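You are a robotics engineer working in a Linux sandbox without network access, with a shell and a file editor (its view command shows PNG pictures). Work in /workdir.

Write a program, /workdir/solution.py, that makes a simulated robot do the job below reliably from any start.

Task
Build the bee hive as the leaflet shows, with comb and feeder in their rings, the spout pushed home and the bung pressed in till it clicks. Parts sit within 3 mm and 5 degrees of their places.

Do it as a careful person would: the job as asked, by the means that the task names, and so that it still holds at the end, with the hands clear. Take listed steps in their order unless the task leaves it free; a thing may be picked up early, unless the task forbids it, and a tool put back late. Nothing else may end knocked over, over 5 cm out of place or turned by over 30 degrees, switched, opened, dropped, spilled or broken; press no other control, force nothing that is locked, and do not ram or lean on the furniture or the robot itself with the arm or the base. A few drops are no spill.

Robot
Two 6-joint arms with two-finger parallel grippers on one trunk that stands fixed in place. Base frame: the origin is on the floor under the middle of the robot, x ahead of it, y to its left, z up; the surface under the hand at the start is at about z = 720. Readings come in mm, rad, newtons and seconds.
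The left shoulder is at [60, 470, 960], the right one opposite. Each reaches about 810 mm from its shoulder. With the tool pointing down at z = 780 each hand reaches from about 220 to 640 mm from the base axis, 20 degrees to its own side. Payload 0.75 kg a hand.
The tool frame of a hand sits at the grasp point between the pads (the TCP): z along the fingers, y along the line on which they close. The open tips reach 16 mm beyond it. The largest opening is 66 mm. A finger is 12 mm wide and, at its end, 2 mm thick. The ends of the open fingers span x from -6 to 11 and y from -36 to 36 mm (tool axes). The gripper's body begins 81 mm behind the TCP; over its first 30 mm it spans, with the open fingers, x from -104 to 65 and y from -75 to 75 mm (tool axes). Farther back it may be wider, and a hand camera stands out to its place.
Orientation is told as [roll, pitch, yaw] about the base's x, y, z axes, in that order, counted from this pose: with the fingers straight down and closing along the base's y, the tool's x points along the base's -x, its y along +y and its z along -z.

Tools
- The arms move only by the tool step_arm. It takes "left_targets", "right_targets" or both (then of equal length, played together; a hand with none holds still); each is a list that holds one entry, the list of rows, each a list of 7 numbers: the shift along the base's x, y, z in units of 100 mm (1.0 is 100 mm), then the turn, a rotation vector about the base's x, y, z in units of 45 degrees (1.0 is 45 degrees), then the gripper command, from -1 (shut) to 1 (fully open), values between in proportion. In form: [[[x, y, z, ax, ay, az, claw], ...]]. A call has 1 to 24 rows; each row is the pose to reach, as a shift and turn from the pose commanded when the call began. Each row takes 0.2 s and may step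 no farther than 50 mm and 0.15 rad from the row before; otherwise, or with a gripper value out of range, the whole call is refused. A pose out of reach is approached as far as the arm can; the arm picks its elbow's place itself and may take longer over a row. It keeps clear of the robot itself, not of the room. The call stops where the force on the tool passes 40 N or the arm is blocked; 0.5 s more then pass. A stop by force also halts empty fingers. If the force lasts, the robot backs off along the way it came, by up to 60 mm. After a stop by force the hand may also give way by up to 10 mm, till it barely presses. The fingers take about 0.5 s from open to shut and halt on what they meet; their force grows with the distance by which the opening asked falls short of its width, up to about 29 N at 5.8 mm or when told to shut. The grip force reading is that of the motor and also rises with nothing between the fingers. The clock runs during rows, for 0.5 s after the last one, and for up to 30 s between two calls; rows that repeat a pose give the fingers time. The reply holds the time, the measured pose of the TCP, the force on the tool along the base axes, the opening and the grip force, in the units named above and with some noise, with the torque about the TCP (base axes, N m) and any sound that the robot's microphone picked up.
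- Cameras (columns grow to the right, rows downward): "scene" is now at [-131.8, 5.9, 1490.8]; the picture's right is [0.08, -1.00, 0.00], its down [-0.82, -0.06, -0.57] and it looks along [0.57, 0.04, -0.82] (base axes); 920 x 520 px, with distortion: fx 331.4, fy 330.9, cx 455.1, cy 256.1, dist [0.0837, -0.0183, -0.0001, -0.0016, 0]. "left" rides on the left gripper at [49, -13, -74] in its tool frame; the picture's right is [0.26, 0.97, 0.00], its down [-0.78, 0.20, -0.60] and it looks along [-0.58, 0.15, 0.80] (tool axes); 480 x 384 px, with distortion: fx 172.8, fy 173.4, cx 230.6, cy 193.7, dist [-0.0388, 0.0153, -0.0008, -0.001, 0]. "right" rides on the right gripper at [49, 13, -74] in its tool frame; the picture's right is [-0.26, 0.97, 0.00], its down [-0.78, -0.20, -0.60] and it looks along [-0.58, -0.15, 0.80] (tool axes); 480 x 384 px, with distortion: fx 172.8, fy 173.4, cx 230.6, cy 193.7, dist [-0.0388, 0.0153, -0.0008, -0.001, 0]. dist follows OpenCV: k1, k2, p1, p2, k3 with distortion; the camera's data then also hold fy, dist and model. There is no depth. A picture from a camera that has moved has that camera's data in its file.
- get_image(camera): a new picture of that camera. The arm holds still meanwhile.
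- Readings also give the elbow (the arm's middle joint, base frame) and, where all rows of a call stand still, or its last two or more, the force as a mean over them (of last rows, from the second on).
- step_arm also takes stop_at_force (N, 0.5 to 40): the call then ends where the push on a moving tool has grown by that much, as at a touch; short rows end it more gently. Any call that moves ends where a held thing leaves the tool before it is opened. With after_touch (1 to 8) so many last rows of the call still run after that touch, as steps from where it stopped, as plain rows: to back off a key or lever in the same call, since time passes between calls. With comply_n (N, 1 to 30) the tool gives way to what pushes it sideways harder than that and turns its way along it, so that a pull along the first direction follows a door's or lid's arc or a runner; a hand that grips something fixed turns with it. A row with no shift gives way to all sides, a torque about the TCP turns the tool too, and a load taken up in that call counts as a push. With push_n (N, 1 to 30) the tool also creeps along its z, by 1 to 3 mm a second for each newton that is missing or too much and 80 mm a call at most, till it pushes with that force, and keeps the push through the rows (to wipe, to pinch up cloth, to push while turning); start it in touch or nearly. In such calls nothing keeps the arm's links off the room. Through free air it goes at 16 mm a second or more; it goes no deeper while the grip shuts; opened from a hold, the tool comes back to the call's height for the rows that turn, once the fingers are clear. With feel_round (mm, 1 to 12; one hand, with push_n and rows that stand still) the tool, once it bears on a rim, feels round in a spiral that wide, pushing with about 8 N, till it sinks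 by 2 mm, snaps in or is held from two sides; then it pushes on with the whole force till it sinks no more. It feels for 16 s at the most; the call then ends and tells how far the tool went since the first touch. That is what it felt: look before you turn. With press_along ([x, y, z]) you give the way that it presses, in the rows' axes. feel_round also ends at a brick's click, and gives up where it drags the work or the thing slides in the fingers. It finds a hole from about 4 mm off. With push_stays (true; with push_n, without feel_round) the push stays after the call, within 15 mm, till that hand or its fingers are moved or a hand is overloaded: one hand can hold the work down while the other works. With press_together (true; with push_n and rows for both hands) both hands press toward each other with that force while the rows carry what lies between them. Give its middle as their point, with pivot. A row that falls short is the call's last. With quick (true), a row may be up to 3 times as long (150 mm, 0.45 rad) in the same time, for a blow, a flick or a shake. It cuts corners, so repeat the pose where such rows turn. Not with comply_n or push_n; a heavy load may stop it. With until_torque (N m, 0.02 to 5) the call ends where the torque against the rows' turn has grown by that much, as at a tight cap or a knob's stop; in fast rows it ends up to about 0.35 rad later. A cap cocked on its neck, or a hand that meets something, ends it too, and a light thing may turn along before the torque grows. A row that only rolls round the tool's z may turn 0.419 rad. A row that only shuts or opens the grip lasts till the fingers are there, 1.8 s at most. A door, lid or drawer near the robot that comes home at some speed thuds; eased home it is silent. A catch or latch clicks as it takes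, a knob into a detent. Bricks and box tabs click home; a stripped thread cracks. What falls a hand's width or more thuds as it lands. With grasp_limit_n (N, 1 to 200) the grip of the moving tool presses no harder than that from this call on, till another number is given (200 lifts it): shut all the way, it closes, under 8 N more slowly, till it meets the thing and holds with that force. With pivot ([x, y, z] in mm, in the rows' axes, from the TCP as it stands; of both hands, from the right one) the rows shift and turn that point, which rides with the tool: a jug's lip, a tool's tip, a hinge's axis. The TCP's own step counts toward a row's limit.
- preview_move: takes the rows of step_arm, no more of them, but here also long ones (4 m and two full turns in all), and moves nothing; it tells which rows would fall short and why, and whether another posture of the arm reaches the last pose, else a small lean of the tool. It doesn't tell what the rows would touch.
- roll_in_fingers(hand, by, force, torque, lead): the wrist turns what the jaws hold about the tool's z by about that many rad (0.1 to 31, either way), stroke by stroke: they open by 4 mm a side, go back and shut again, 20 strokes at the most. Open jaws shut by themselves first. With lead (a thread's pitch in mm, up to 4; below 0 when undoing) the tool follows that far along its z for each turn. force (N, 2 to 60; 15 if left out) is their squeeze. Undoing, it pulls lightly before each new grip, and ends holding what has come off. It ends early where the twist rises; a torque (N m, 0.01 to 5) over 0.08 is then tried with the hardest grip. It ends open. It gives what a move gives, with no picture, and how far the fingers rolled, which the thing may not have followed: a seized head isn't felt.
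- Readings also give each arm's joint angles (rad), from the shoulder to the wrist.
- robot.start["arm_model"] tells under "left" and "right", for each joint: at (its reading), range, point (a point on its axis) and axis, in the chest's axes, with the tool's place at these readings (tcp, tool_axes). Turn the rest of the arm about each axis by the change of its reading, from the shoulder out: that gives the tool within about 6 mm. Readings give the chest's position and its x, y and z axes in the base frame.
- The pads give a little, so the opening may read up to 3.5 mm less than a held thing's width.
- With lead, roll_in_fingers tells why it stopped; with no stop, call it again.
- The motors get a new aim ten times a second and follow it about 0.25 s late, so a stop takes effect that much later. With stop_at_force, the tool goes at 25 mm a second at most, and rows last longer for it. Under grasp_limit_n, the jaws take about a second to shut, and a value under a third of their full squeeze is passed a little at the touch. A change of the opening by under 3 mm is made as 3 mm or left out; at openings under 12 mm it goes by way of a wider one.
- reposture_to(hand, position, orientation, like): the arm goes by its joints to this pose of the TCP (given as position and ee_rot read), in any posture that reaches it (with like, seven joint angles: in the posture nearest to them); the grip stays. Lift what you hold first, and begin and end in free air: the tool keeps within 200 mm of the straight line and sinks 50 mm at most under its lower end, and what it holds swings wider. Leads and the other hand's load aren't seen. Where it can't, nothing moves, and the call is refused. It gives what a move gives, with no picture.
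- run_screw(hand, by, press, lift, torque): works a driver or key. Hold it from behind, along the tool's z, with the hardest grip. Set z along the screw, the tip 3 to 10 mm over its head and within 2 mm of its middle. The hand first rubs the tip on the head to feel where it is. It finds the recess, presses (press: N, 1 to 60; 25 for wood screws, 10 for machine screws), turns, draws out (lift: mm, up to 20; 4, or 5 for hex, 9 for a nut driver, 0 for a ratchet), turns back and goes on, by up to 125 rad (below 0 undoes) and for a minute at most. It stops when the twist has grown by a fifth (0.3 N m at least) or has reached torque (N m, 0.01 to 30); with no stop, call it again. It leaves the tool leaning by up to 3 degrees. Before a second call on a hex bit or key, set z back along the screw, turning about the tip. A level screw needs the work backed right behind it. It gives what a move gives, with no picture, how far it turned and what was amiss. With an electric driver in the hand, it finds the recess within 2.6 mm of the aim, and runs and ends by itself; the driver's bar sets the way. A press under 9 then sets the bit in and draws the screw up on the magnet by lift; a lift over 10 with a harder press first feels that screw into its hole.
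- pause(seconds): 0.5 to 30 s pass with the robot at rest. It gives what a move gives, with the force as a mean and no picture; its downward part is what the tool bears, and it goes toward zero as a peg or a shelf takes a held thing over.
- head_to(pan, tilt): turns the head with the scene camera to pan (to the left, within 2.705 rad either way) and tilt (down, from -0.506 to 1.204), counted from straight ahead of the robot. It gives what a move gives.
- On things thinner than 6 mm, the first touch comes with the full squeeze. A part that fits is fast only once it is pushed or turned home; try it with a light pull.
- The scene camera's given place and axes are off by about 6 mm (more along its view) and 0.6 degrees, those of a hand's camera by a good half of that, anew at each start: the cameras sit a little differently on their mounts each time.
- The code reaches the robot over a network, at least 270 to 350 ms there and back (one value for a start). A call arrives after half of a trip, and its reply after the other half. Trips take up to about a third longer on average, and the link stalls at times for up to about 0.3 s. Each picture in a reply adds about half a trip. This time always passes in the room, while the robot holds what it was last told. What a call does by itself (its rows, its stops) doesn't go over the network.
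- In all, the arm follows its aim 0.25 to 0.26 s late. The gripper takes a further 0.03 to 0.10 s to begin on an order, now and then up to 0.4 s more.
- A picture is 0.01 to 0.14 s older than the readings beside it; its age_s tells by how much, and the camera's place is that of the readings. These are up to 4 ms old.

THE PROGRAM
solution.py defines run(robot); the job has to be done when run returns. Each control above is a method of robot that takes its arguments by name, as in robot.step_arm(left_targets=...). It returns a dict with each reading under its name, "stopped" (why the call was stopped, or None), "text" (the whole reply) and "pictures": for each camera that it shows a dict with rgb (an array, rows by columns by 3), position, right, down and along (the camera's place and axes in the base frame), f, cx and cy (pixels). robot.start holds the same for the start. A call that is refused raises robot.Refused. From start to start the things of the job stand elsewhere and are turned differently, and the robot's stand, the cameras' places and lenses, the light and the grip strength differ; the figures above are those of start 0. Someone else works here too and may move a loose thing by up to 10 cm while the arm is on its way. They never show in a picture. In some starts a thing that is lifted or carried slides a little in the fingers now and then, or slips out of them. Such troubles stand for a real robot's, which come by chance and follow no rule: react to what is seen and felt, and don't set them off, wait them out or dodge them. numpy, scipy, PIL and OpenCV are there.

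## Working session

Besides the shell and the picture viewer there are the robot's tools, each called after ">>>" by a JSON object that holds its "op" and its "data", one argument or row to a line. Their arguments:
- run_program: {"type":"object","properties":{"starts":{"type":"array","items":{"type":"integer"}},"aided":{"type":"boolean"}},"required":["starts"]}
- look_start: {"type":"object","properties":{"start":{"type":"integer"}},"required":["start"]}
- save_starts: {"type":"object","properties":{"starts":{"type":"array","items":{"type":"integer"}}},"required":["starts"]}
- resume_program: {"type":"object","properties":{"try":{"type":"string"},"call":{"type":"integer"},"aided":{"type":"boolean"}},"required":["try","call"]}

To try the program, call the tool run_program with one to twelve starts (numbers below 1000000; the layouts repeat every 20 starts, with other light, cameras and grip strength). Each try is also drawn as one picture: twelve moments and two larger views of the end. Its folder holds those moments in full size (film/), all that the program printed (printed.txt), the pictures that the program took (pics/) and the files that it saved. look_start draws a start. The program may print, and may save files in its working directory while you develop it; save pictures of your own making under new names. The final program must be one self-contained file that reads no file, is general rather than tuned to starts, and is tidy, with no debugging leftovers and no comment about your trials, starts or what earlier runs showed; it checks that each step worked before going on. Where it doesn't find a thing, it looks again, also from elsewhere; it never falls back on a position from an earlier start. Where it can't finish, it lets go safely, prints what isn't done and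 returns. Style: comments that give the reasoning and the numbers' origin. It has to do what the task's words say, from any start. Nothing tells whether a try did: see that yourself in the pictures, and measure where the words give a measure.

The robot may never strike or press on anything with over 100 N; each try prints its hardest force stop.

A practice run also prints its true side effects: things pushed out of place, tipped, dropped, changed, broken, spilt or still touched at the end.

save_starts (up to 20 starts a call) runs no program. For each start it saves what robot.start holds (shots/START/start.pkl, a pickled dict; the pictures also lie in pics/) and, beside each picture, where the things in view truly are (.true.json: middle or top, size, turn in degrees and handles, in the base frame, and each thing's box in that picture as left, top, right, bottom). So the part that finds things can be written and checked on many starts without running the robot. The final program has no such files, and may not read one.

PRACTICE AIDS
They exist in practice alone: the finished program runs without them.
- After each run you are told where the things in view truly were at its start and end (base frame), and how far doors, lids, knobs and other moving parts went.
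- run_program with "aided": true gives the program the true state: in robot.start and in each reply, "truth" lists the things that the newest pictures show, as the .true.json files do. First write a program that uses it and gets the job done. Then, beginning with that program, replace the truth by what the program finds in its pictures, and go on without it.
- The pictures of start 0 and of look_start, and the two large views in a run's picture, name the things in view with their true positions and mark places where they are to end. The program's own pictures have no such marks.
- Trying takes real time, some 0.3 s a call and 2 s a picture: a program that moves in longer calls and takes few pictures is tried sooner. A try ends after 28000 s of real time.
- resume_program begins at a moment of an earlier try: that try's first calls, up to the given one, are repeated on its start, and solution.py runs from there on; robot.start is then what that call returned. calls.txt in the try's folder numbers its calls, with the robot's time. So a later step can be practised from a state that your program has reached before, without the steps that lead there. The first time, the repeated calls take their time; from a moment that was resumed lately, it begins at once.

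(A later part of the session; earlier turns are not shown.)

>>> {"op": "run_program", "data": {
  "starts": [354,355,356,357,358,359,360,361,362,363,364,365]
}}

```text
start 354: the program ran to its end; ended at 1255 s after 462 calls; force stops 0; side effects: none; picture: runs/046_start354/film.png
truly, at the start (base frame, mm): hive floor middle [511.0, 11.0, 738.0], turned 142.0 degrees; wax comb middle [615.0, 410.0, 744.0], turned -91.0 degrees; blue brood frame middle [491.0, 430.0, 763.0], turned 74.0 degrees; entrance spout middle [450.0, 258.0, 739.0], turned -91.0 degrees; green riser frame middle [605.0, 220.0, 756.0], turned 85.0 degrees; yellow honey frame middle [492.0, -217.0, 753.0], turned -36.0 degrees; yellow honey frame middle [431.0, -408.0, 753.0], turned -139.0 degrees; orange feeder middle [373.0, 30.0, 734.0], turned 90.0 degrees; hive lid middle [625.0, -426.0, 743.0], turned 11.0 degrees; cork bung middle [374.0, 86.0, 734.0], turned 54.0 degrees; honey board middle [545.0, -265.0, 735.0], turned -90.0 degrees; brood board middle [539.0, 332.0, 735.0], turned -91.0 degrees
truly, at the end (base frame, mm): hive floor middle [453.0, 36.0, 738.0], turned -146.0 degrees; blue brood frame middle [461.0, 23.0, 781.0], turned -146.0 degrees; entrance spout middle [422.0, 79.0, 768.0], turned -146.0 degrees; green riser frame middle [460.0, 22.0, 834.0], turned 34.0 degrees; yellow honey frame middle [461.0, 23.0, 916.0], turned 34.0 degrees; yellow honey frame middle [460.0, 22.0, 876.0], turned 34.0 degrees; hive lid middle [461.0, 23.0, 947.0], turned 34.0 degrees; cork bung middle [673.0, 63.0, 734.0], turned 98.0 degrees; corn mill crank middle [560.0, -679.0, 905.0], turned to -0.0 degrees (shut 0.0, open 360.0)
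truly, parts that move: corn mill crank turns from 0 (shut) to 360 (open) degrees: -0 at the start, -0 to -0 on the way, -0 at the end; mailer left inner wall turns from 90 (shut) to 0 (open) degrees: 0 at the start, 0 to 0 on the way, 0 at the end
Setback: the floor is not where it was
Setback: the right arm stopped in row 11 (right hand): the held thing left the tool; the commanded pose is now the measured one
Setback: no way to bring the bung to its place
Setback: no way to bring the bung to its place
Setback: no way to bring the bung to its place
Setback: no way to bring the bung to its place
Setback: no way to bring the bung to its place
Not done: the bung

start 355: the program ran to its end; ended at 1089 s after 457 calls; force stops 0; side effects: none; picture: runs/046_start355/film.png
truly, at the start (base frame, mm): hive floor middle [487.0, -39.0, 738.0], turned 60.0 degrees; wax comb middle [596.0, 345.0, 744.0], turned 102.0 degrees; blue brood frame middle [377.0, 354.0, 763.0], turned 82.0 degrees; entrance spout middle [413.0, 171.0, 739.0], turned -95.0 degrees; green riser frame middle [534.0, 182.0, 756.0], turned -71.0 degrees; yellow honey frame middle [569.0, -243.0, 753.0], turned -91.0 degrees; yellow honey frame middle [370.0, -353.0, 753.0], turned -20.0 degrees; orange feeder middle [368.0, -225.0, 742.0], turned 84.0 degrees; hive lid middle [566.0, -403.0, 744.0], turned -91.0 degrees; cork bung middle [343.0, -134.0, 734.0], turned -167.0 degrees; honey board middle [493.0, -322.0, 735.0], turned -91.0 degrees; brood board middle [505.0, 239.0, 735.0], turned -95.0 degrees
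truly, at the end (base frame, mm): hive floor middle [411.0, -30.0, 738.0], turned -147.0 degrees; blue brood frame middle [419.0, -43.0, 781.0], turned -147.0 degrees; entrance spout middle [381.0, 15.0, 768.0], turned -147.0 degrees; green riser frame middle [418.0, -43.0, 834.0], turned -147.0 degrees; yellow honey frame middle [418.0, -42.0, 876.0], turned 33.0 degrees; yellow honey frame middle [417.0, -42.0, 916.0], turned 33.0 degrees; hive lid middle [417.0, -42.0, 947.0], turned 33.0 degrees; cork bung middle [417.0, -42.0, 949.0], turned -128.0 degrees; corn mill crank middle [510.0, -729.0, 905.0], turned to -0.0 degrees (shut 0.0, open 360.0); honey board middle [493.0, -322.0, 735.0], turned -91.0 degrees
truly, parts that move: corn mill crank turns from 0 (shut) to 360 (open) degrees: -0 at the start, -0 to -0 on the way, -0 at the end
Setback: the comb slips from the fingers
Setback: the left arm stopped in row 6 (left hand): the held thing left the tool; the commanded pose is now the measured one
The hive is built.

start 356: the program ran to its end; ended at 814 s after 371 calls; force stops 0; side effects: none; picture: runs/046_start356/film.png
truly, at the start (base frame, mm): hive floor middle [542.0, 76.0, 738.0], turned -97.0 degrees; wax comb middle [585.0, 377.0, 744.0], turned 110.0 degrees; blue brood frame middle [463.0, 426.0, 763.0], turned 6.0 degrees; entrance spout middle [382.0, 264.0, 739.0], turned -95.0 degrees; green riser frame middle [497.0, 267.0, 756.0], turned 84.0 degrees; yellow honey frame middle [563.0, -100.0, 753.0], turned 157.0 degrees; yellow honey frame middle [390.0, -316.0, 753.0], turned -94.0 degrees; orange feeder middle [415.0, -164.0, 742.0], turned 168.0 degrees; hive lid middle [589.0, -348.0, 742.0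], turned -168.0 degrees; cork bung middle [306.0, -128.0, 734.0], turned -55.0 degrees; honey board middle [505.0, -175.0, 735.0], turned -92.0 degrees; brood board middle [475.0, 331.0, 735.0], turned -95.0 degrees
truly, at the end (base frame, mm): hive floor middle [404.0, 95.0, 738.0], turned -136.0 degrees; blue brood frame middle [414.0, 84.0, 781.0], turned -136.0 degrees; entrance spout middle [366.0, 133.0, 768.0], turned -136.0 degrees; green riser frame middle [414.0, 83.0, 834.0], turned 45.0 degrees; yellow honey frame middle [413.0, 83.0, 876.0], turned -135.0 degrees; yellow honey frame middle [413.0, 84.0, 916.0], turned -135.0 degrees; hive lid middle [412.0, 84.0, 947.0], turned 45.0 degrees; cork bung middle [412.0, 84.0, 949.0], turned -16.0 degrees; corn mill crank middle [510.0, -629.0, 905.0], turned to -0.0 degrees (shut 0.0, open 360.0); brood board middle [475.0, 333.0, 735.0], turned -96.0 degrees
truly, parts that move: corn mill crank turns from 0 (shut) to 360 (open) degrees: -0 at the start, -0 to -0 on the way, -0 at the end
Setback: no clear way for the right arm
The hive is built.

start 357: the program ran to its end; ended at 839 s after 387 calls; force stops 0; side effects: none; picture: runs/046_start357/film.png
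truly, at the start (base frame, mm): hive floor middle [507.0, -79.0, 738.0], turned 89.0 degrees; wax comb middle [578.0, 233.0, 744.0], turned -5.0 degrees; blue brood frame middle [472.0, 339.0, 763.0], turned 2.0 degrees; entrance spout middle [387.0, 139.0, 739.0], turned -97.0 degrees; green riser frame middle [494.0, 92.0, 756.0], turned -103.0 degrees; yellow honey frame middle [566.0, -299.0, 753.0], turned -90.0 degrees; yellow honey frame middle [386.0, -448.0, 753.0], turned -38.0 degrees; orange feeder middle [646.0, -158.0, 734.0], turned 102.0 degrees; hive lid middle [567.0, -459.0, 744.0], turned -90.0 degrees; cork bung middle [447.0, -191.0, 734.0], turned 49.0 degrees; brood board middle [482.0, 204.0, 735.0], turned -97.0 degrees; honey board middle [492.0, -379.0, 735.0], turned -90.0 degrees
truly, at the end (base frame, mm): hive floor middle [398.0, -78.0, 738.0], turned -149.0 degrees; blue brood frame middle [405.0, -92.0, 781.0], turned -149.0 degrees; entrance spout middle [370.0, -33.0, 768.0], turned -149.0 degrees; green riser frame middle [405.0, -91.0, 834.0], turned -149.0 degrees; yellow honey frame middle [406.0, -92.0, 916.0], turned 31.0 degrees; yellow honey frame middle [406.0, -91.0, 876.0], turned 31.0 degrees; hive lid middle [407.0, -92.0, 947.0], turned 31.0 degrees; cork bung middle [407.0, -92.0, 949.0], turned 50.0 degrees; corn mill crank middle [510.0, -779.0, 905.0], turned to -0.0 degrees (shut 0.0, open 360.0); honey board middle [492.0, -379.0, 735.0], turned -90.0 degrees
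truly, parts that move: corn mill crank turns from 0 (shut) to 360 (open) degrees: -0 at the start, -0 to -0 on the way, -0 at the end
Setback: the comb is not where it was
The hive is built.

start 358: the program ran to its end; ended at 789 s after 355 calls; force stops 0; side effects: none; picture: runs/046_start358/film.png
truly, at the start (base frame, mm): hive floor middle [420.0, -157.0, 738.0], turned 106.0 degrees; wax comb middle [540.0, 239.0, 744.0], turned 83.0 degrees; blue brood frame middle [408.0, 266.0, 763.0], turned 56.0 degrees; entrance spout middle [341.0, 70.0, 739.0], turned -99.0 degrees; green riser frame middle [475.0, 32.0, 756.0], turned -1.0 degrees; yellow honey frame middle [507.0, -368.0, 753.0], turned -91.0 degrees; yellow honey frame middle [348.0, -591.0, 753.0], turned -164.0 degrees; orange feeder middle [296.0, -336.0, 742.0], turned -108.0 degrees; hive lid middle [504.0, -528.0, 744.0], turned -91.0 degrees; cork bung middle [581.0, -207.0, 734.0], turned -175.0 degrees; brood board middle [439.0, 130.0, 735.0], turned -99.0 degrees; honey board middle [430.0, -447.0, 735.0], turned -91.0 degrees
truly, at the end (base frame, mm): hive floor middle [345.0, -146.0, 738.0], turned -156.0 degrees; blue brood frame middle [351.0, -160.0, 781.0], turned -156.0 degrees; entrance spout middle [323.0, -98.0, 768.0], turned -156.0 degrees; green riser frame middle [351.0, -160.0, 834.0], turned -156.0 degrees; yellow honey frame middle [351.0, -159.0, 916.0], turned 25.0 degrees; yellow honey frame middle [351.0, -160.0, 876.0], turned -155.0 degrees; hive lid middle [350.0, -160.0, 947.0], turned 25.0 degrees; cork bung middle [350.0, -160.0, 949.0], turned -134.0 degrees; honey board middle [430.0, -447.0, 735.0], turned -91.0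 degrees; corn mill crank middle [460.0, -829.0, 905.0], turned to -0.0 degrees (shut 0.0, open 360.0)
truly, parts that move: corn mill crank turns from 0 (shut) to 360 (open) degrees: -0 at the start, -0 to -0 on the way, -0 at the end
The hive is built.

start 359: the program ran to its end; ended at 883 s after 407 calls; force stops 0; side effects: none; picture: runs/046_start359/film.png
truly, at the start (base frame, mm): hive floor middle [541.0, 11.0, 738.0], turned 91.0 degrees; wax comb middle [598.0, 307.0, 744.0], turned -166.0 degrees; blue brood frame middle [427.0, 382.0, 763.0], turned -18.0 degrees; entrance spout middle [399.0, 187.0, 739.0], turned -93.0 degrees; green riser frame middle [561.0, 174.0, 756.0], turned -93.0 degrees; yellow honey frame middle [570.0, -235.0, 753.0], turned -90.0 degrees; yellow honey frame middle [382.0, -481.0, 752.0], turned 134.0 degrees; orange feeder middle [423.0, -94.0, 734.0], turned 43.0 degrees; hive lid middle [569.0, -420.0, 744.0], turned -179.0 degrees; cork bung middle [587.0, -97.0, 734.0], turned 142.0 degrees; honey board middle [495.0, -315.0, 735.0], turned -90.0 degrees; brood board middle [490.0, 257.0, 735.0], turned -93.0 degrees
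truly, at the end (base frame, mm): hive floor middle [406.0, -23.0, 738.0], turned -146.0 degrees; blue brood frame middle [414.0, -36.0, 781.0], turned -146.0 degrees; entrance spout middle [376.0, 21.0, 768.0], turned -146.0 degrees; green riser frame middle [414.0, -36.0, 834.0], turned -147.0 degrees; yellow honey frame middle [414.0, -36.0, 876.0], turned -147.0 degrees; yellow honey frame middle [415.0, -36.0, 916.0], turned -147.0 degrees; hive lid middle [415.0, -36.0, 947.0], turned -147.0 degrees; cork bung middle [415.0, -36.0, 949.0], turned 105.0 degrees; corn mill crank middle [510.0, -729.0, 905.0], turned to -0.0 degrees (shut 0.0, open 360.0); honey board middle [495.0, -315.0, 735.0], turned -90.0 degrees
truly, parts that move: corn mill crank turns from 0 (shut) to 360 (open) degrees: -0 at the start, -0 to -0 on the way, -0 at the end
The hive is built.

start 360: the program ran to its end; ended at 914 s after 415 calls; force stops 0; side effects: none; picture: runs/046_start360/film.png
truly, at the start (base frame, mm): hive floor middle [509.0, 53.0, 738.0], turned 38.0 degrees; wax comb middle [582.0, 379.0, 744.0], turned 74.0 degrees; blue brood frame middle [426.0, 515.0, 762.0], turned 117.0 degrees; entrance spout middle [403.0, 266.0, 739.0], turned -92.0 degrees; green riser frame middle [565.0, 257.0, 756.0], turned -92.0 degrees; yellow honey frame middle [556.0, -146.0, 753.0], turned -89.0 degrees; yellow honey frame middle [401.0, -309.0, 753.0], turned -89.0 degrees; orange feeder middle [348.0, 22.0, 734.0], turned -127.0 degrees; hive lid middle [558.0, -346.0, 744.0], turned -101.0 degrees; cork bung middle [333.0, -184.0, 742.0], turned -111.0 degrees; honey board middle [483.0, -227.0, 735.0], turned -89.0 degrees; brood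 board middle [492.0, 339.0, 735.0], turned -92.0 degrees
truly, at the end (base frame, mm): hive floor middle [392.0, 64.0, 738.0], turned -133.0 degrees; blue brood frame middle [403.0, 54.0, 781.0], turned -133.0 degrees; entrance spout middle [353.0, 100.0, 768.0], turned -133.0 degrees; green riser frame middle [403.0, 54.0, 834.0], turned -133.0 degrees; yellow honey frame middle [404.0, 55.0, 876.0], turned -133.0 degrees; yellow honey frame middle [404.0, 55.0, 916.0], turned -133.0 degrees; hive lid middle [403.0, 54.0, 947.0], turned 47.0 degrees; cork bung middle [403.0, 54.0, 949.0], turned 166.0 degrees; corn mill crank middle [510.0, -629.0, 905.0], turned to -0.0 degrees (shut 0.0, open 360.0); brood board middle [492.0, 339.0, 735.0], turned -92.0 degrees
truly, parts that move: corn mill crank turns from 0 (shut) to 360 (open) degrees: -0 at the start, -0 to -0 on the way, -0 at the end
The hive is built.

start 361: the program ran to its end; ended at 870 s after 397 calls; force stops 0; side effects: none; picture: runs/046_start361/film.png
truly, at the start (base frame, mm): hive floor middle [513.0, -39.0, 738.0], turned -90.0 degrees; wax comb middle [577.0, 290.0, 744.0], turned 177.0 degrees; blue brood frame middle [421.0, 400.0, 761.0], turned 111.0 degrees; entrance spout middle [379.0, 148.0, 739.0], turned -91.0 degrees; green riser frame middle [513.0, 139.0, 756.0], turned 154.0 degrees; yellow honey frame middle [540.0, -197.0, 753.0], turned 88.0 degrees; yellow honey frame middle [384.0, -314.0, 753.0], turned 95.0 degrees; orange feeder middle [648.0, -96.0, 734.0], turned 117.0 degrees; hive lid middle [426.0, -479.0, 743.0], turned -82.0 degrees; cork bung middle [393.0, -95.0, 734.0], turned -122.0 degrees; honey board middle [488.0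, -315.0, 735.0], turned -92.0 degrees; brood board middle [468.0, 222.0, 735.0], turned -91.0 degrees
truly, at the end (base frame, mm): hive floor middle [381.0, -29.0, 738.0], turned -150.0 degrees; blue brood frame middle [389.0, -42.0, 781.0], turned -150.0 degrees; entrance spout middle [354.0, 18.0, 768.0], turned -150.0 degrees; green riser frame middle [389.0, -42.0, 834.0], turned -150.0 degrees; yellow honey frame middle [389.0, -42.0, 876.0], turned 30.0 degrees; yellow honey frame middle [390.0, -42.0, 916.0], turned -150.0 degrees; hive lid middle [390.0, -42.0, 947.0], turned 30.0 degrees; cork bung middle [390.0, -42.0, 949.0], turned -135.0 degrees; corn mill crank middle [510.0, -729.0, 905.0], turned to -0.0 degrees (shut 0.0, open 360.0); honey board middle [488.0, -315.0, 735.0], turned -92.0 degrees
truly, parts that move: corn mill crank turns from 0 (shut) to 360 (open) degrees: -0 at the start, -0 to -0 on the way, -0 at the end
Setback: the right arm stopped in row 5 (right hand): the held thing left the tool; the commanded pose is now the measured one
The hive is built.

start 362: the program ran to its end; ended at 805 s after 367 calls; force stops 0; side effects: none; picture: runs/046_start362/film.png
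truly, at the start (base frame, mm): hive floor middle [477.0, -47.0, 738.0], turned -110.0 degrees; wax comb middle [585.0, 309.0, 744.0], turned 74.0 degrees; blue brood frame middle [397.0, 325.0, 763.0], turned 44.0 degrees; entrance spout middle [402.0, 201.0, 739.0], turned -97.0 degrees; green riser frame middle [562.0, 177.0, 756.0], turned -97.0 degrees; yellow honey frame middle [553.0, -234.0, 753.0], turned -85.0 degrees; yellow honey frame middle [386.0, -498.0, 752.0], turned 6.0 degrees; orange feeder middle [612.0, -111.0, 734.0], turned -74.0 degrees; hive lid middle [566.0, -393.0, 744.0], turned -85.0 degrees; cork bung middle [393.0, -237.0, 742.0], turned -70.0 degrees; brood board middle [497.0, 266.0, 735.0], turned -97.0 degrees; honey board middle [485.0, -319.0, 735.0], turned -85.0 degrees
truly, at the end (base frame, mm): hive floor middle [401.0, -14.0, 738.0], turned -145.0 degrees; blue brood frame middle [410.0, -26.0, 781.0], turned -146.0 degrees; entrance spout middle [371.0, 31.0, 768.0], turned -146.0 degrees; green riser frame middle [410.0, -26.0, 834.0], turned -146.0 degrees; yellow honey frame middle [410.0, -25.0, 876.0], turned 33.0 degrees; yellow honey frame middle [411.0, -26.0, 916.0], turned -147.0 degrees; hive lid middle [412.0, -26.0, 947.0], turned 33.0 degrees; cork bung middle [412.0, -26.0, 949.0], turned -136.0 degrees; corn mill crank middle [510.0, -729.0, 905.0], turned to -0.0 degrees (shut 0.0, open 360.0); honey board middle [485.0, -319.0, 735.0], turned -85.0 degrees
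truly, parts that move: corn mill crank turns from 0 (shut) to 360 (open) degrees: -0 at the start, -0 to -0 on the way, -0 at the end
Setback: the bung is not where it was
The hive is built.

start 363: the program ran to its end; ended at 753 s after 345 calls; force stops 0; side effects: none; picture: runs/046_start363/film.png
truly, at the start (base frame, mm): hive floor middle [496.0, -38.0, 738.0], turned -20.0 degrees; wax comb middle [564.0, 322.0, 744.0], turned -179.0 degrees; blue brood frame middle [440.0, 357.0, 763.0], turned -118.0 degrees; entrance spout middle [399.0, 191.0, 739.0], turned -90.0 degrees; green riser frame middle [561.0, 186.0, 756.0], turned -90.0 degrees; yellow honey frame middle [566.0, -228.0, 753.0], turned -90.0 degrees; yellow honey frame middle [410.0, -327.0, 753.0], turned -96.0 degrees; orange feeder middle [499.0, -491.0, 734.0], turned -118.0 degrees; hive lid middle [565.0, -388.0, 744.0], turned -90.0 degrees; cork bung middle [375.0, -82.0, 734.0], turned 140.0 degrees; brood board middle [486.0, 266.0, 735.0], turned -90.0 degrees; honey board middle [491.0, -307.0, 735.0], turned -90.0 degrees
truly, at the end (base frame, mm): hive floor middle [394.0, -8.0, 738.0], turned -146.0 degrees; blue brood frame middle [402.0, -21.0, 781.0], turned -146.0 degrees; entrance spout middle [364.0, 36.0, 768.0], turned -146.0 degrees; green riser frame middle [403.0, -21.0, 834.0], turned -146.0 degrees; yellow honey frame middle [402.0, -21.0, 916.0], turned 34.0 degrees; yellow honey frame middle [403.0, -20.0, 876.0], turned 34.0 degrees; hive lid middle [402.0, -21.0, 947.0], turned 34.0 degrees; cork bung middle [402.0, -21.0, 949.0], turned 102.0 degrees; corn mill crank middle [510.0, -729.0, 905.0], turned to -0.0 degrees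 (shut 0.0, open 360.0)
truly, parts that move: corn mill crank turns from 0 (shut) to 360 (open) degrees: -0 at the start, -0 to -0 on the way, -0 at the end
The hive is built.

start 364: the program ran to its end; ended at 917 s after 423 calls; force stops 0; side effects: none; picture: runs/046_start364/film.png
truly, at the start (base frame, mm): hive floor middle [413.0, -52.0, 738.0], turned 79.0 degrees; wax comb middle [574.0, 292.0, 744.0], turned -175.0 degrees; blue brood frame middle [395.0, 329.0, 763.0], turned 23.0 degrees; entrance spout middle [357.0, 177.0, 739.0], turned -95.0 degrees; green riser frame middle [477.0, 137.0, 756.0], turned -94.0 degrees; yellow honey frame middle [514.0, -255.0, 753.0], turned -173.0 degrees; yellow honey frame middle [356.0, -454.0, 753.0], turned -90.0 degrees; orange feeder middle [370.0, -172.0, 734.0], turned -176.0 degrees; hive lid middle [514.0, -455.0, 744.0], turned -90.0 degrees; cork bung middle [279.0, -101.0, 734.0], turned 81.0 degrees; honey board middle [440.0, -375.0, 735.0], turned -90.0 degrees; brood board middle [451.0, 244.0, 735.0], turned -95.0 degrees; corn mill crank middle [460.0, -779.0, 905.0], turned to -0.0 degrees (shut 0.0, open 360.0); bee hive leaflet middle [749.0, -131.0, 853.0], turned -88.0 degrees
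truly, at the end (base frame, mm): hive floor middle [359.0, -55.0, 738.0], turned -148.0 degrees; blue brood frame middle [366.0, -67.0, 781.0], turned -148.0 degrees; entrance spout middle [330.0, -9.0, 768.0], turned -148.0 degrees; green riser frame middle [366.0, -67.0, 834.0], turned -148.0 degrees; yellow honey frame middle [366.0, -66.0, 916.0], turned -148.0 degrees; yellow honey frame middle [366.0, -66.0, 876.0], turned 32.0 degrees; hive lid middle [366.0, -66.0, 947.0], turned 32.0 degrees; cork bung middle [366.0, -66.0, 949.0], turned 60.0 degrees; corn mill crank middle [460.0, -779.0, 905.0], turned to -0.0 degrees (shut 0.0, open 360.0); honey board middle [440.0, -375.0, 735.0], turned -90.0 degrees
truly, parts that move: corn mill crank turns from 0 (shut) to 360 (open) degrees: -0 at the start, -0 to -0 on the way, -0 at the end
Setback: the left arm stopped in row 6 (left hand): the held thing left the tool; the commanded pose is now the measured one
Setback: the left arm stopped in row 8 (left hand): the held thing left the tool; the commanded pose is now the measured one
The hive is built.

start 365: the program ran to its end; ended at 888 s after 390 calls; force stops 0; side effects: none; picture: runs/046_start365/film.png
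truly, at the start (base frame, mm): hive floor middle [498.0, 43.0, 738.0], turned 75.0 degrees; wax comb middle [595.0, 417.0, 744.0], turned -156.0 degrees; blue brood frame middle [400.0, 468.0, 762.0], turned -135.0 degrees; entrance spout middle [401.0, 228.0, 739.0], turned -87.0 degrees; green riser frame middle [538.0, 264.0, 756.0], turned 149.0 degrees; yellow honey frame middle [527.0, -134.0, 753.0], turned 161.0 degrees; yellow honey frame middle [375.0, -378.0, 753.0], turned 118.0 degrees; orange feeder middle [352.0, -78.0, 742.0], turned 75.0 degrees; hive lid middle [563.0, -319.0, 744.0], turned 75.0 degrees; cork bung middle [342.0, -177.0, 742.0], turned 103.0 degrees; honey board middle [493.0, -222.0, 735.0], turned -90.0 degrees; brood board middle [484.0, 308.0, 735.0], turned -87.0 degrees
truly, at the end (base frame, mm): hive floor middle [397.0, 52.0, 738.0], turned -150.0 degrees; blue brood frame middle [404.0, 39.0, 781.0], turned -150.0 degrees; entrance spout middle [370.0, 98.0, 768.0], turned -150.0 degrees; green riser frame middle [404.0, 38.0, 834.0], turned -150.0 degrees; yellow honey frame middle [404.0, 38.0, 876.0], turned -150.0 degrees; yellow honey frame middle [404.0, 37.0, 916.0], turned 30.0 degrees; hive lid middle [405.0, 37.0, 947.0], turned 30.0 degrees; cork bung middle [405.0, 37.0, 949.0], turned 22.0 degrees; corn mill crank middle [510.0, -629.0, 905.0], turned to -0.0 degrees (shut 0.0, open 360.0); brood board middle [484.0, 307.0, 735.0], turned -86.0 degrees
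truly, parts that move: corn mill crank turns from 0 (shut) to 360 (open) degrees: -0 at the start, -0 to -0 on the way, -0 at the end
The hive is built.
```

View /workdir/runs/046_start354/film.png

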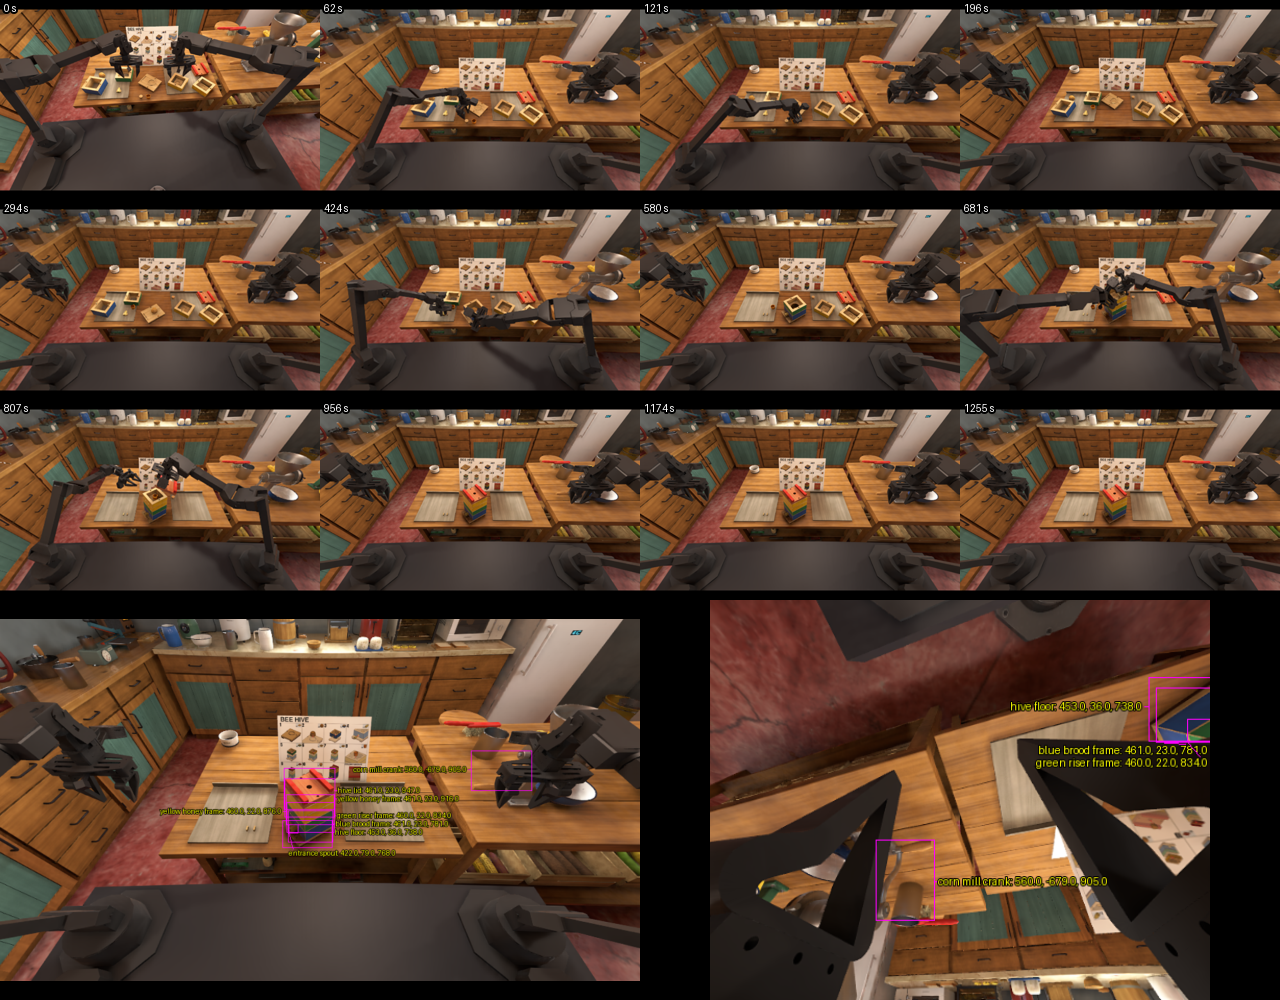

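```bash
cd /workdir; cp solution.py dev/final_046.py; ls runs/046_start354; ls runs/046_start354/film; ls runs/046_start354/pics | tail -8; tail -60 runs/046_start354/calls.txt | cut -c1-200
```

```text
calls.txt
film
film.png
pics
printed.txt
solution.py
00_0s.png
01_62s.png
02_121s.png
03_196s.png
04_294s.png
05_424s.png
06_580s.png
07_681s.png
08_807s.png
09_956s.png
10_1174s.png
11_1255s.png
505_scene.json
505_scene.png
507_left.json
507_left.png
509_scene.json
509_scene.png
511_left.json
511_left.png
403 930.0 s step_arm
404 931.8 s step_arm
405 932.1 s get_image
406 937.8 s step_arm
407 938.1 s get_image
408 942.5 s step_arm
409 943.8 s pause
410 945.4 s step_arm
411 947.5 s step_arm
412 951.9 s step_arm
413 955.5 s step_arm
414 955.8 s get_image
415 962.3 s step_arm
416 963.7 s step_arm
417 964.0 s get_image
418 979.8 s step_arm
419 981.2 s step_arm
420 981.6 s get_image
421 1000.4 s step_arm
422 1000.7 s get_image
423 1013.9 s step_arm
424 1014.2 s get_image
425 1025.3 s step_arm
426 1025.6 s get_image
427 1039.0 s step_arm
428 1039.4 s get_image
429 1052.6 s step_arm
430 1055.6 s step_arm
431 1055.9 s get_image
432 1071.6 s step_arm
433 1071.9 s get_image
434 1084.4 s step_arm
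435 1088.0 s step_arm
436 1088.3 s get_image
437 1115.9 s step_arm
438 1116.2 s get_image
439 1138.6 s step_arm
440 1141.2 s step_arm
441 1141.5 s get_image
442 1155.7 s step_arm
443 1156.0 s get_image
444 1173.2 s step_arm
445 1173.5 s get_image
446 1178.5 s step_arm
447 1178.8 s get_image
448 1197.6 s step_arm
449 1197.9 s get_image
450 1218.2 s step_arm
451 1218.5 s get_image
452 1224.6 s step_arm
453 1224.9 s get_image
454 1230.8 s step_arm
455 1231.2 s get_image
456 1236.4 s step_arm
457 1236.8 s get_image
458 1241.7 s step_arm
459 1242.0 s get_image
460 1248.4 s step_arm
461 1248.7 s get_image
462 1255.0 s step_arm
```

```bash
cd /workdir/dev; cat > m1.py <<'E'
"""m1.py BATCH comb|feeder : the hand pictures just before the overviews, the one with the part in its ring"""
import sys,glob,json,os,cv2,numpy as np
batch,what=sys.argv[1:3]; fix=dict(a.split('=') for a in sys.argv[3:]); tiles=[]
for d in sorted(glob.glob(f'/workdir/runs/{batch}_*')):
    fs=sorted(glob.glob(d+'/pics/*.png')); st=d.split('start')[1]
    sc=[i for i,f in enumerate(fs) if f.endswith('scene.png')][1:]
    k=int(fix.get(st,4 if what=='comb' else -2))
    f=fs[sc[k]-1]; im=cv2.imread(f)
    im=cv2.resize(im[0:300,60:420],(360,300)); cv2.putText(im,f'{st} k{k}/{len(sc)} {os.path.basename(f)}',(4,16),0,.5,(255,255,255),1); tiles.append(im)
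while len(tiles)%4: tiles.append(tiles[0]*0)
cv2.imwrite('v.png',np.vstack([np.hstack(tiles[i:i+4]) for i in range(0,len(tiles),4)]))
E
python3 m1.py 046 feeder; cp v.png v1.png; python3 m1.py 046 comb 354=5 355=5 357=5
```

```text
(no output)
```

View /workdir/dev/v1.png

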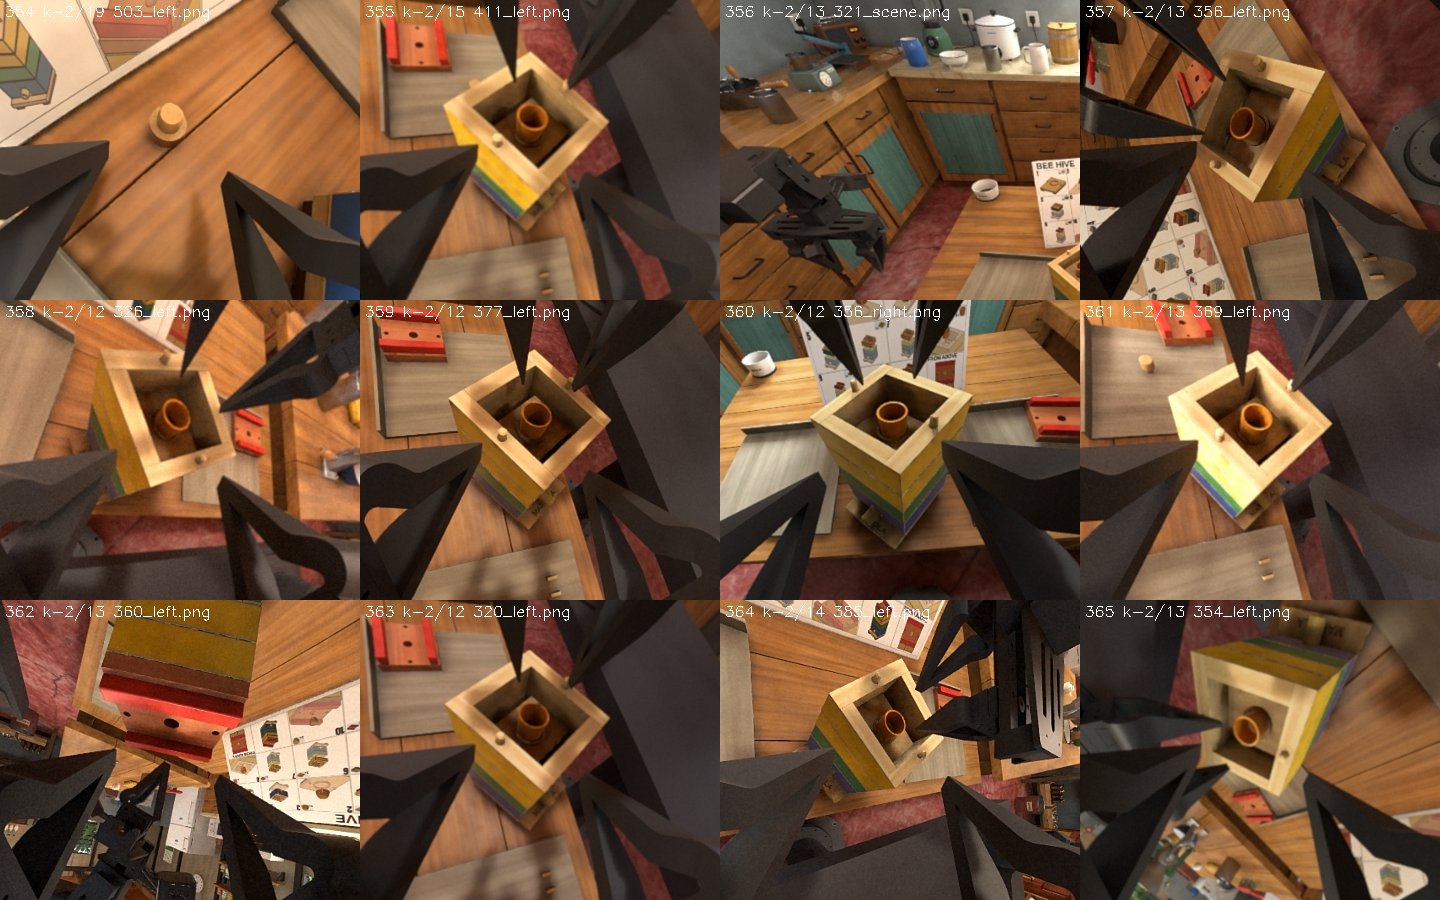

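View /workdir/dev/v.png

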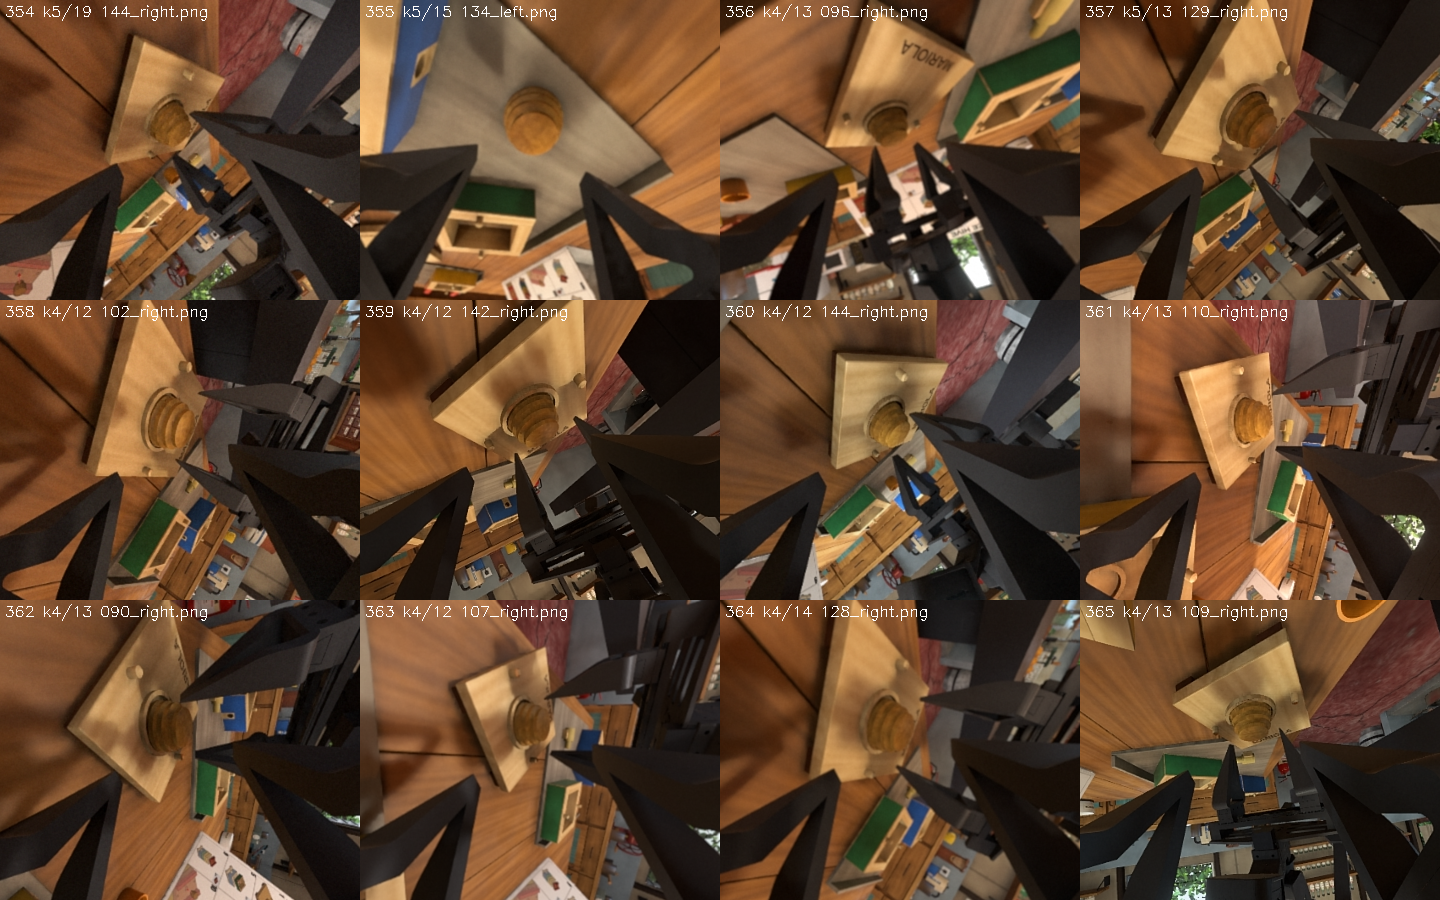

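```bash
cd /workdir/dev; python3 - <<'E'
import glob,cv2,numpy as np,os
tiles=[]
for st,ks in ((355,(6,7)),(356,(-3,)),(362,(-3,)),(354,(-8,))):
    fs=sorted(glob.glob(f'/workdir/runs/046_start{st}/pics/*.png'))
    sc=[i for i,f in enumerate(fs) if f.endswith('scene.png')][1:]
    for k in ks:
        f=fs[sc[k]-1]; im=cv2.resize(cv2.imread(f)[0:300,60:420],(360,300)); cv2.putText(im,f'{st} k{k} {os.path.basename(f)}',(4,16),0,.5,(255,255,255),1); tiles.append(im)
cv2.imwrite('v.png',np.hstack(tiles))
E
cat lib.py; cat mock.sh; ls
```

```text
import glob,pickle,json,os,sys,time
src=''.join(open(f).read() for f in sorted(glob.glob('/workdir/src/[a-z]_*.py')))
open('/workdir/dev/built.py','w').write(src)
from built import *
from show import grid as montage
np.set_printoptions(precision=2,suppress=True,linewidth=170)
NAMES={'hive lid':'lid','blue brood frame':'blue frame','green riser frame':'green frame','yellow honey frame':'first yellow frame','hive floor':'floor','brood board':'first board','honey board':'second board','wax comb':'comb','orange feeder':'feeder','entrance spout':'spout','cork bung':'bung'}
def true_poses(things):
    out={}
    for t in things:
        n=NAMES.get(t['name'])
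        if n is None: continue
        if n in out: n='second yellow frame'
        T=pose(p=t['centre'])@turn(Z,t['yaw'])
        if n=='spout': T=T@turn(X,90)@turn(Z,90)@shift(0,0,-22)
        else: T=T@shift(0,15 if n=='floor' else 0,-t['size'][2]/2)
        out[n]=T
    return out
def shot(s):
    st=pickle.load(open(f'/workdir/shots/{s}/start.pkl','rb'))
    return st,true_poses(json.load(open(f'/workdir/shots/{s}/pics/000_scene.true.json'))['things'])
def overlay(pic,items,s=2,im=None):
    im=cv2.resize(pic.rgb[:,:,::-1].astype(np.uint8),None,fx=s,fy=s,interpolation=cv2.INTER_CUBIC) if im is None else im
    for sight,T in items:
        for u in pic.pixels(apply(T,sight.edges(T)[0][:,:3])): cv2.circle(im,tuple(int(round(a*8)) for a in (u+.5)*s-.5),6,(0,255,0),-1,cv2.LINE_AA,3)
    return im
def read_pose(rep,side):
    r,p,y=rep[side+'_ee_rot']; return pose(rot(Z*y)@rot(Y*p)@rot(X*r),rep[side+'_position'])@DOWN
def world_of(st):
    w=World()
    for side in SIDES:
        T=read_pose(st,side); w.read(side,inverse(side,T)); w.opening[side]=st[side+'_opening']
        w.put(side+' camera',side,inv(T)@Picture(side,st['pictures'][side]).told,spread(3,.35))
    return w
class Run:
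    def __init__(s,run):
        s.dir=sorted(glob.glob(f'/workdir/runs/{run}*'))[0]; s.log=pickle.load(open(s.dir+'/log.pkl','rb'))
        calls=[e for e in s.log if e['kind']=='call' and 'pic' in e]
        files=[f for f in sorted(glob.glob(s.dir+'/pics/*.png'),key=lambda f:int(os.path.basename(f).split('_')[0])) if not os.path.basename(f).startswith('000_')]
        files=files[len(files)-len(calls):]
        s.pics={e['n']:(e,f) for e,f in zip(calls,files)}
        s.tracks=[e for e in s.log if e['kind']=='track']
    def pic(s,n):
        e,f=s.pics[n]; p=Picture(e['kw']['camera'],dict(e['pic'],rgb=cv2.imread(f)[:,:,::-1])); n0=min(k for k,(e2,_) in s.pics.items() if e2['kw']['camera']==p.camera); p.prepare(None if n==n0 else s.pic(n0).cast); return p
    def world(s,e):
        w=World(); w.__dict__=pickle.loads(e['world']); return w
def crop(im,uv,s,size=400):
    c=(uv.min(0)+uv.max(0))/2*s; h=max((uv.max(0)-uv.min(0)).max()*s*.6,70)
    M=np.array([[size/2/h,0,size/2-c[0]*size/2/h],[0,size/2/h,size/2-c[1]*size/2/h]])
    return cv2.warpAffine(im,M,(size,size),flags=cv2.INTER_AREA)
def job_at(run,step,k=0):
    R=Run(run); e=[e for e in R.log if e['kind']=='state' and e['step']==step][k]
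    d=pickle.loads(e['state']); j=Job.__new__(Job); w=World(); w.__dict__=d.pop('world'); j.__dict__.update(d); j.world=w; j.shunned=[]; j.barred=[]; j.__dict__.setdefault('casts',{}); return j
export OMP_NUM_THREADS=1 OPENBLAS_NUM_THREADS=1; python3 mock.py 0 1 2 3 4 5 6 7 8 9 > o1 2>&1 & sleep 1; python3 mock.py 10 11 12 13 14 15 16 17 18 19 > o2 2>&1; wait; cat o1 o2
all.py
bot.py
built.py
c1.py
c2.py
c2.sh
cal007.pkl
d1.py
d10.py
d2.py
d3.py
d4.py
d5.py
d6.py
d7.py
d8.py
d9.py
drops.py
e1.py
e1_005_start3.pkl
e1_005_start7.pkl
e2.py
e3.py
ed.py
f1.py
f2.py
f3.py
f4.py
feat.pkl
final_046.py
fits_0.pkl
fits_1.pkl
fs.py
g1.pkl
g1.py
g2.pkl
g2.py
g3.py
g4.py
g5.py
g6.py
g7.py
h1.py
h2.py
h3.py
h4.py
i1
i2
k1.py
k10.py
k11.py
k12.py
k13.py
k14.py
k15.py
k16.py
k17.py
k18.py
k19.py
k2.py
k20.py
k21.py
k22.py
k22_0.txt
k23.py
k24.py
k25.py
k26.py
k27.py
k28.py
k29.py
k3.py
k30.py
k30.txt
k30b.txt
k31.py
k32.py
k33.py
k34.py
k35.py
k36.py
k37.py
k38.py
k39.pkl
k39.py
k4.py
k40.py
k41.py
k42.py
k43.py
k44.py
k45.py
k46.py
k46_0.pkl
k46_1.pkl
k47.py
k48.py
k49.py
k5.py
k50.py
k51.py
k52.py
k53.py
k54.py
k55.py
k55h.py
k56.py
k57.py
k58.py
k59.py
k6.py
k60.py
k61.py
k62.py
k63.py
k7.py
k8.py
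k9.py
kin.py
lag.pkl
lib.py
m0.png
m1.py
m12.png
m16.png
m2.py
m3.py
m4.png
m4.py
m8.png
mk.py
mock.py
mock.sh
mont.py
n.sh
o1
o2
p2.py
p3.py
p4.py
p5.py
p6.py
plot.py
probe_lib.py
rp.py
rq.py
s1.py
s2.py
s3.py
sb.sh
show.py
t.py
t2.py
t3.py
v.png
v1.png
v2.png
vis0.py
wrap.py
x1.py
x2.py
x3.py
x4.py
```

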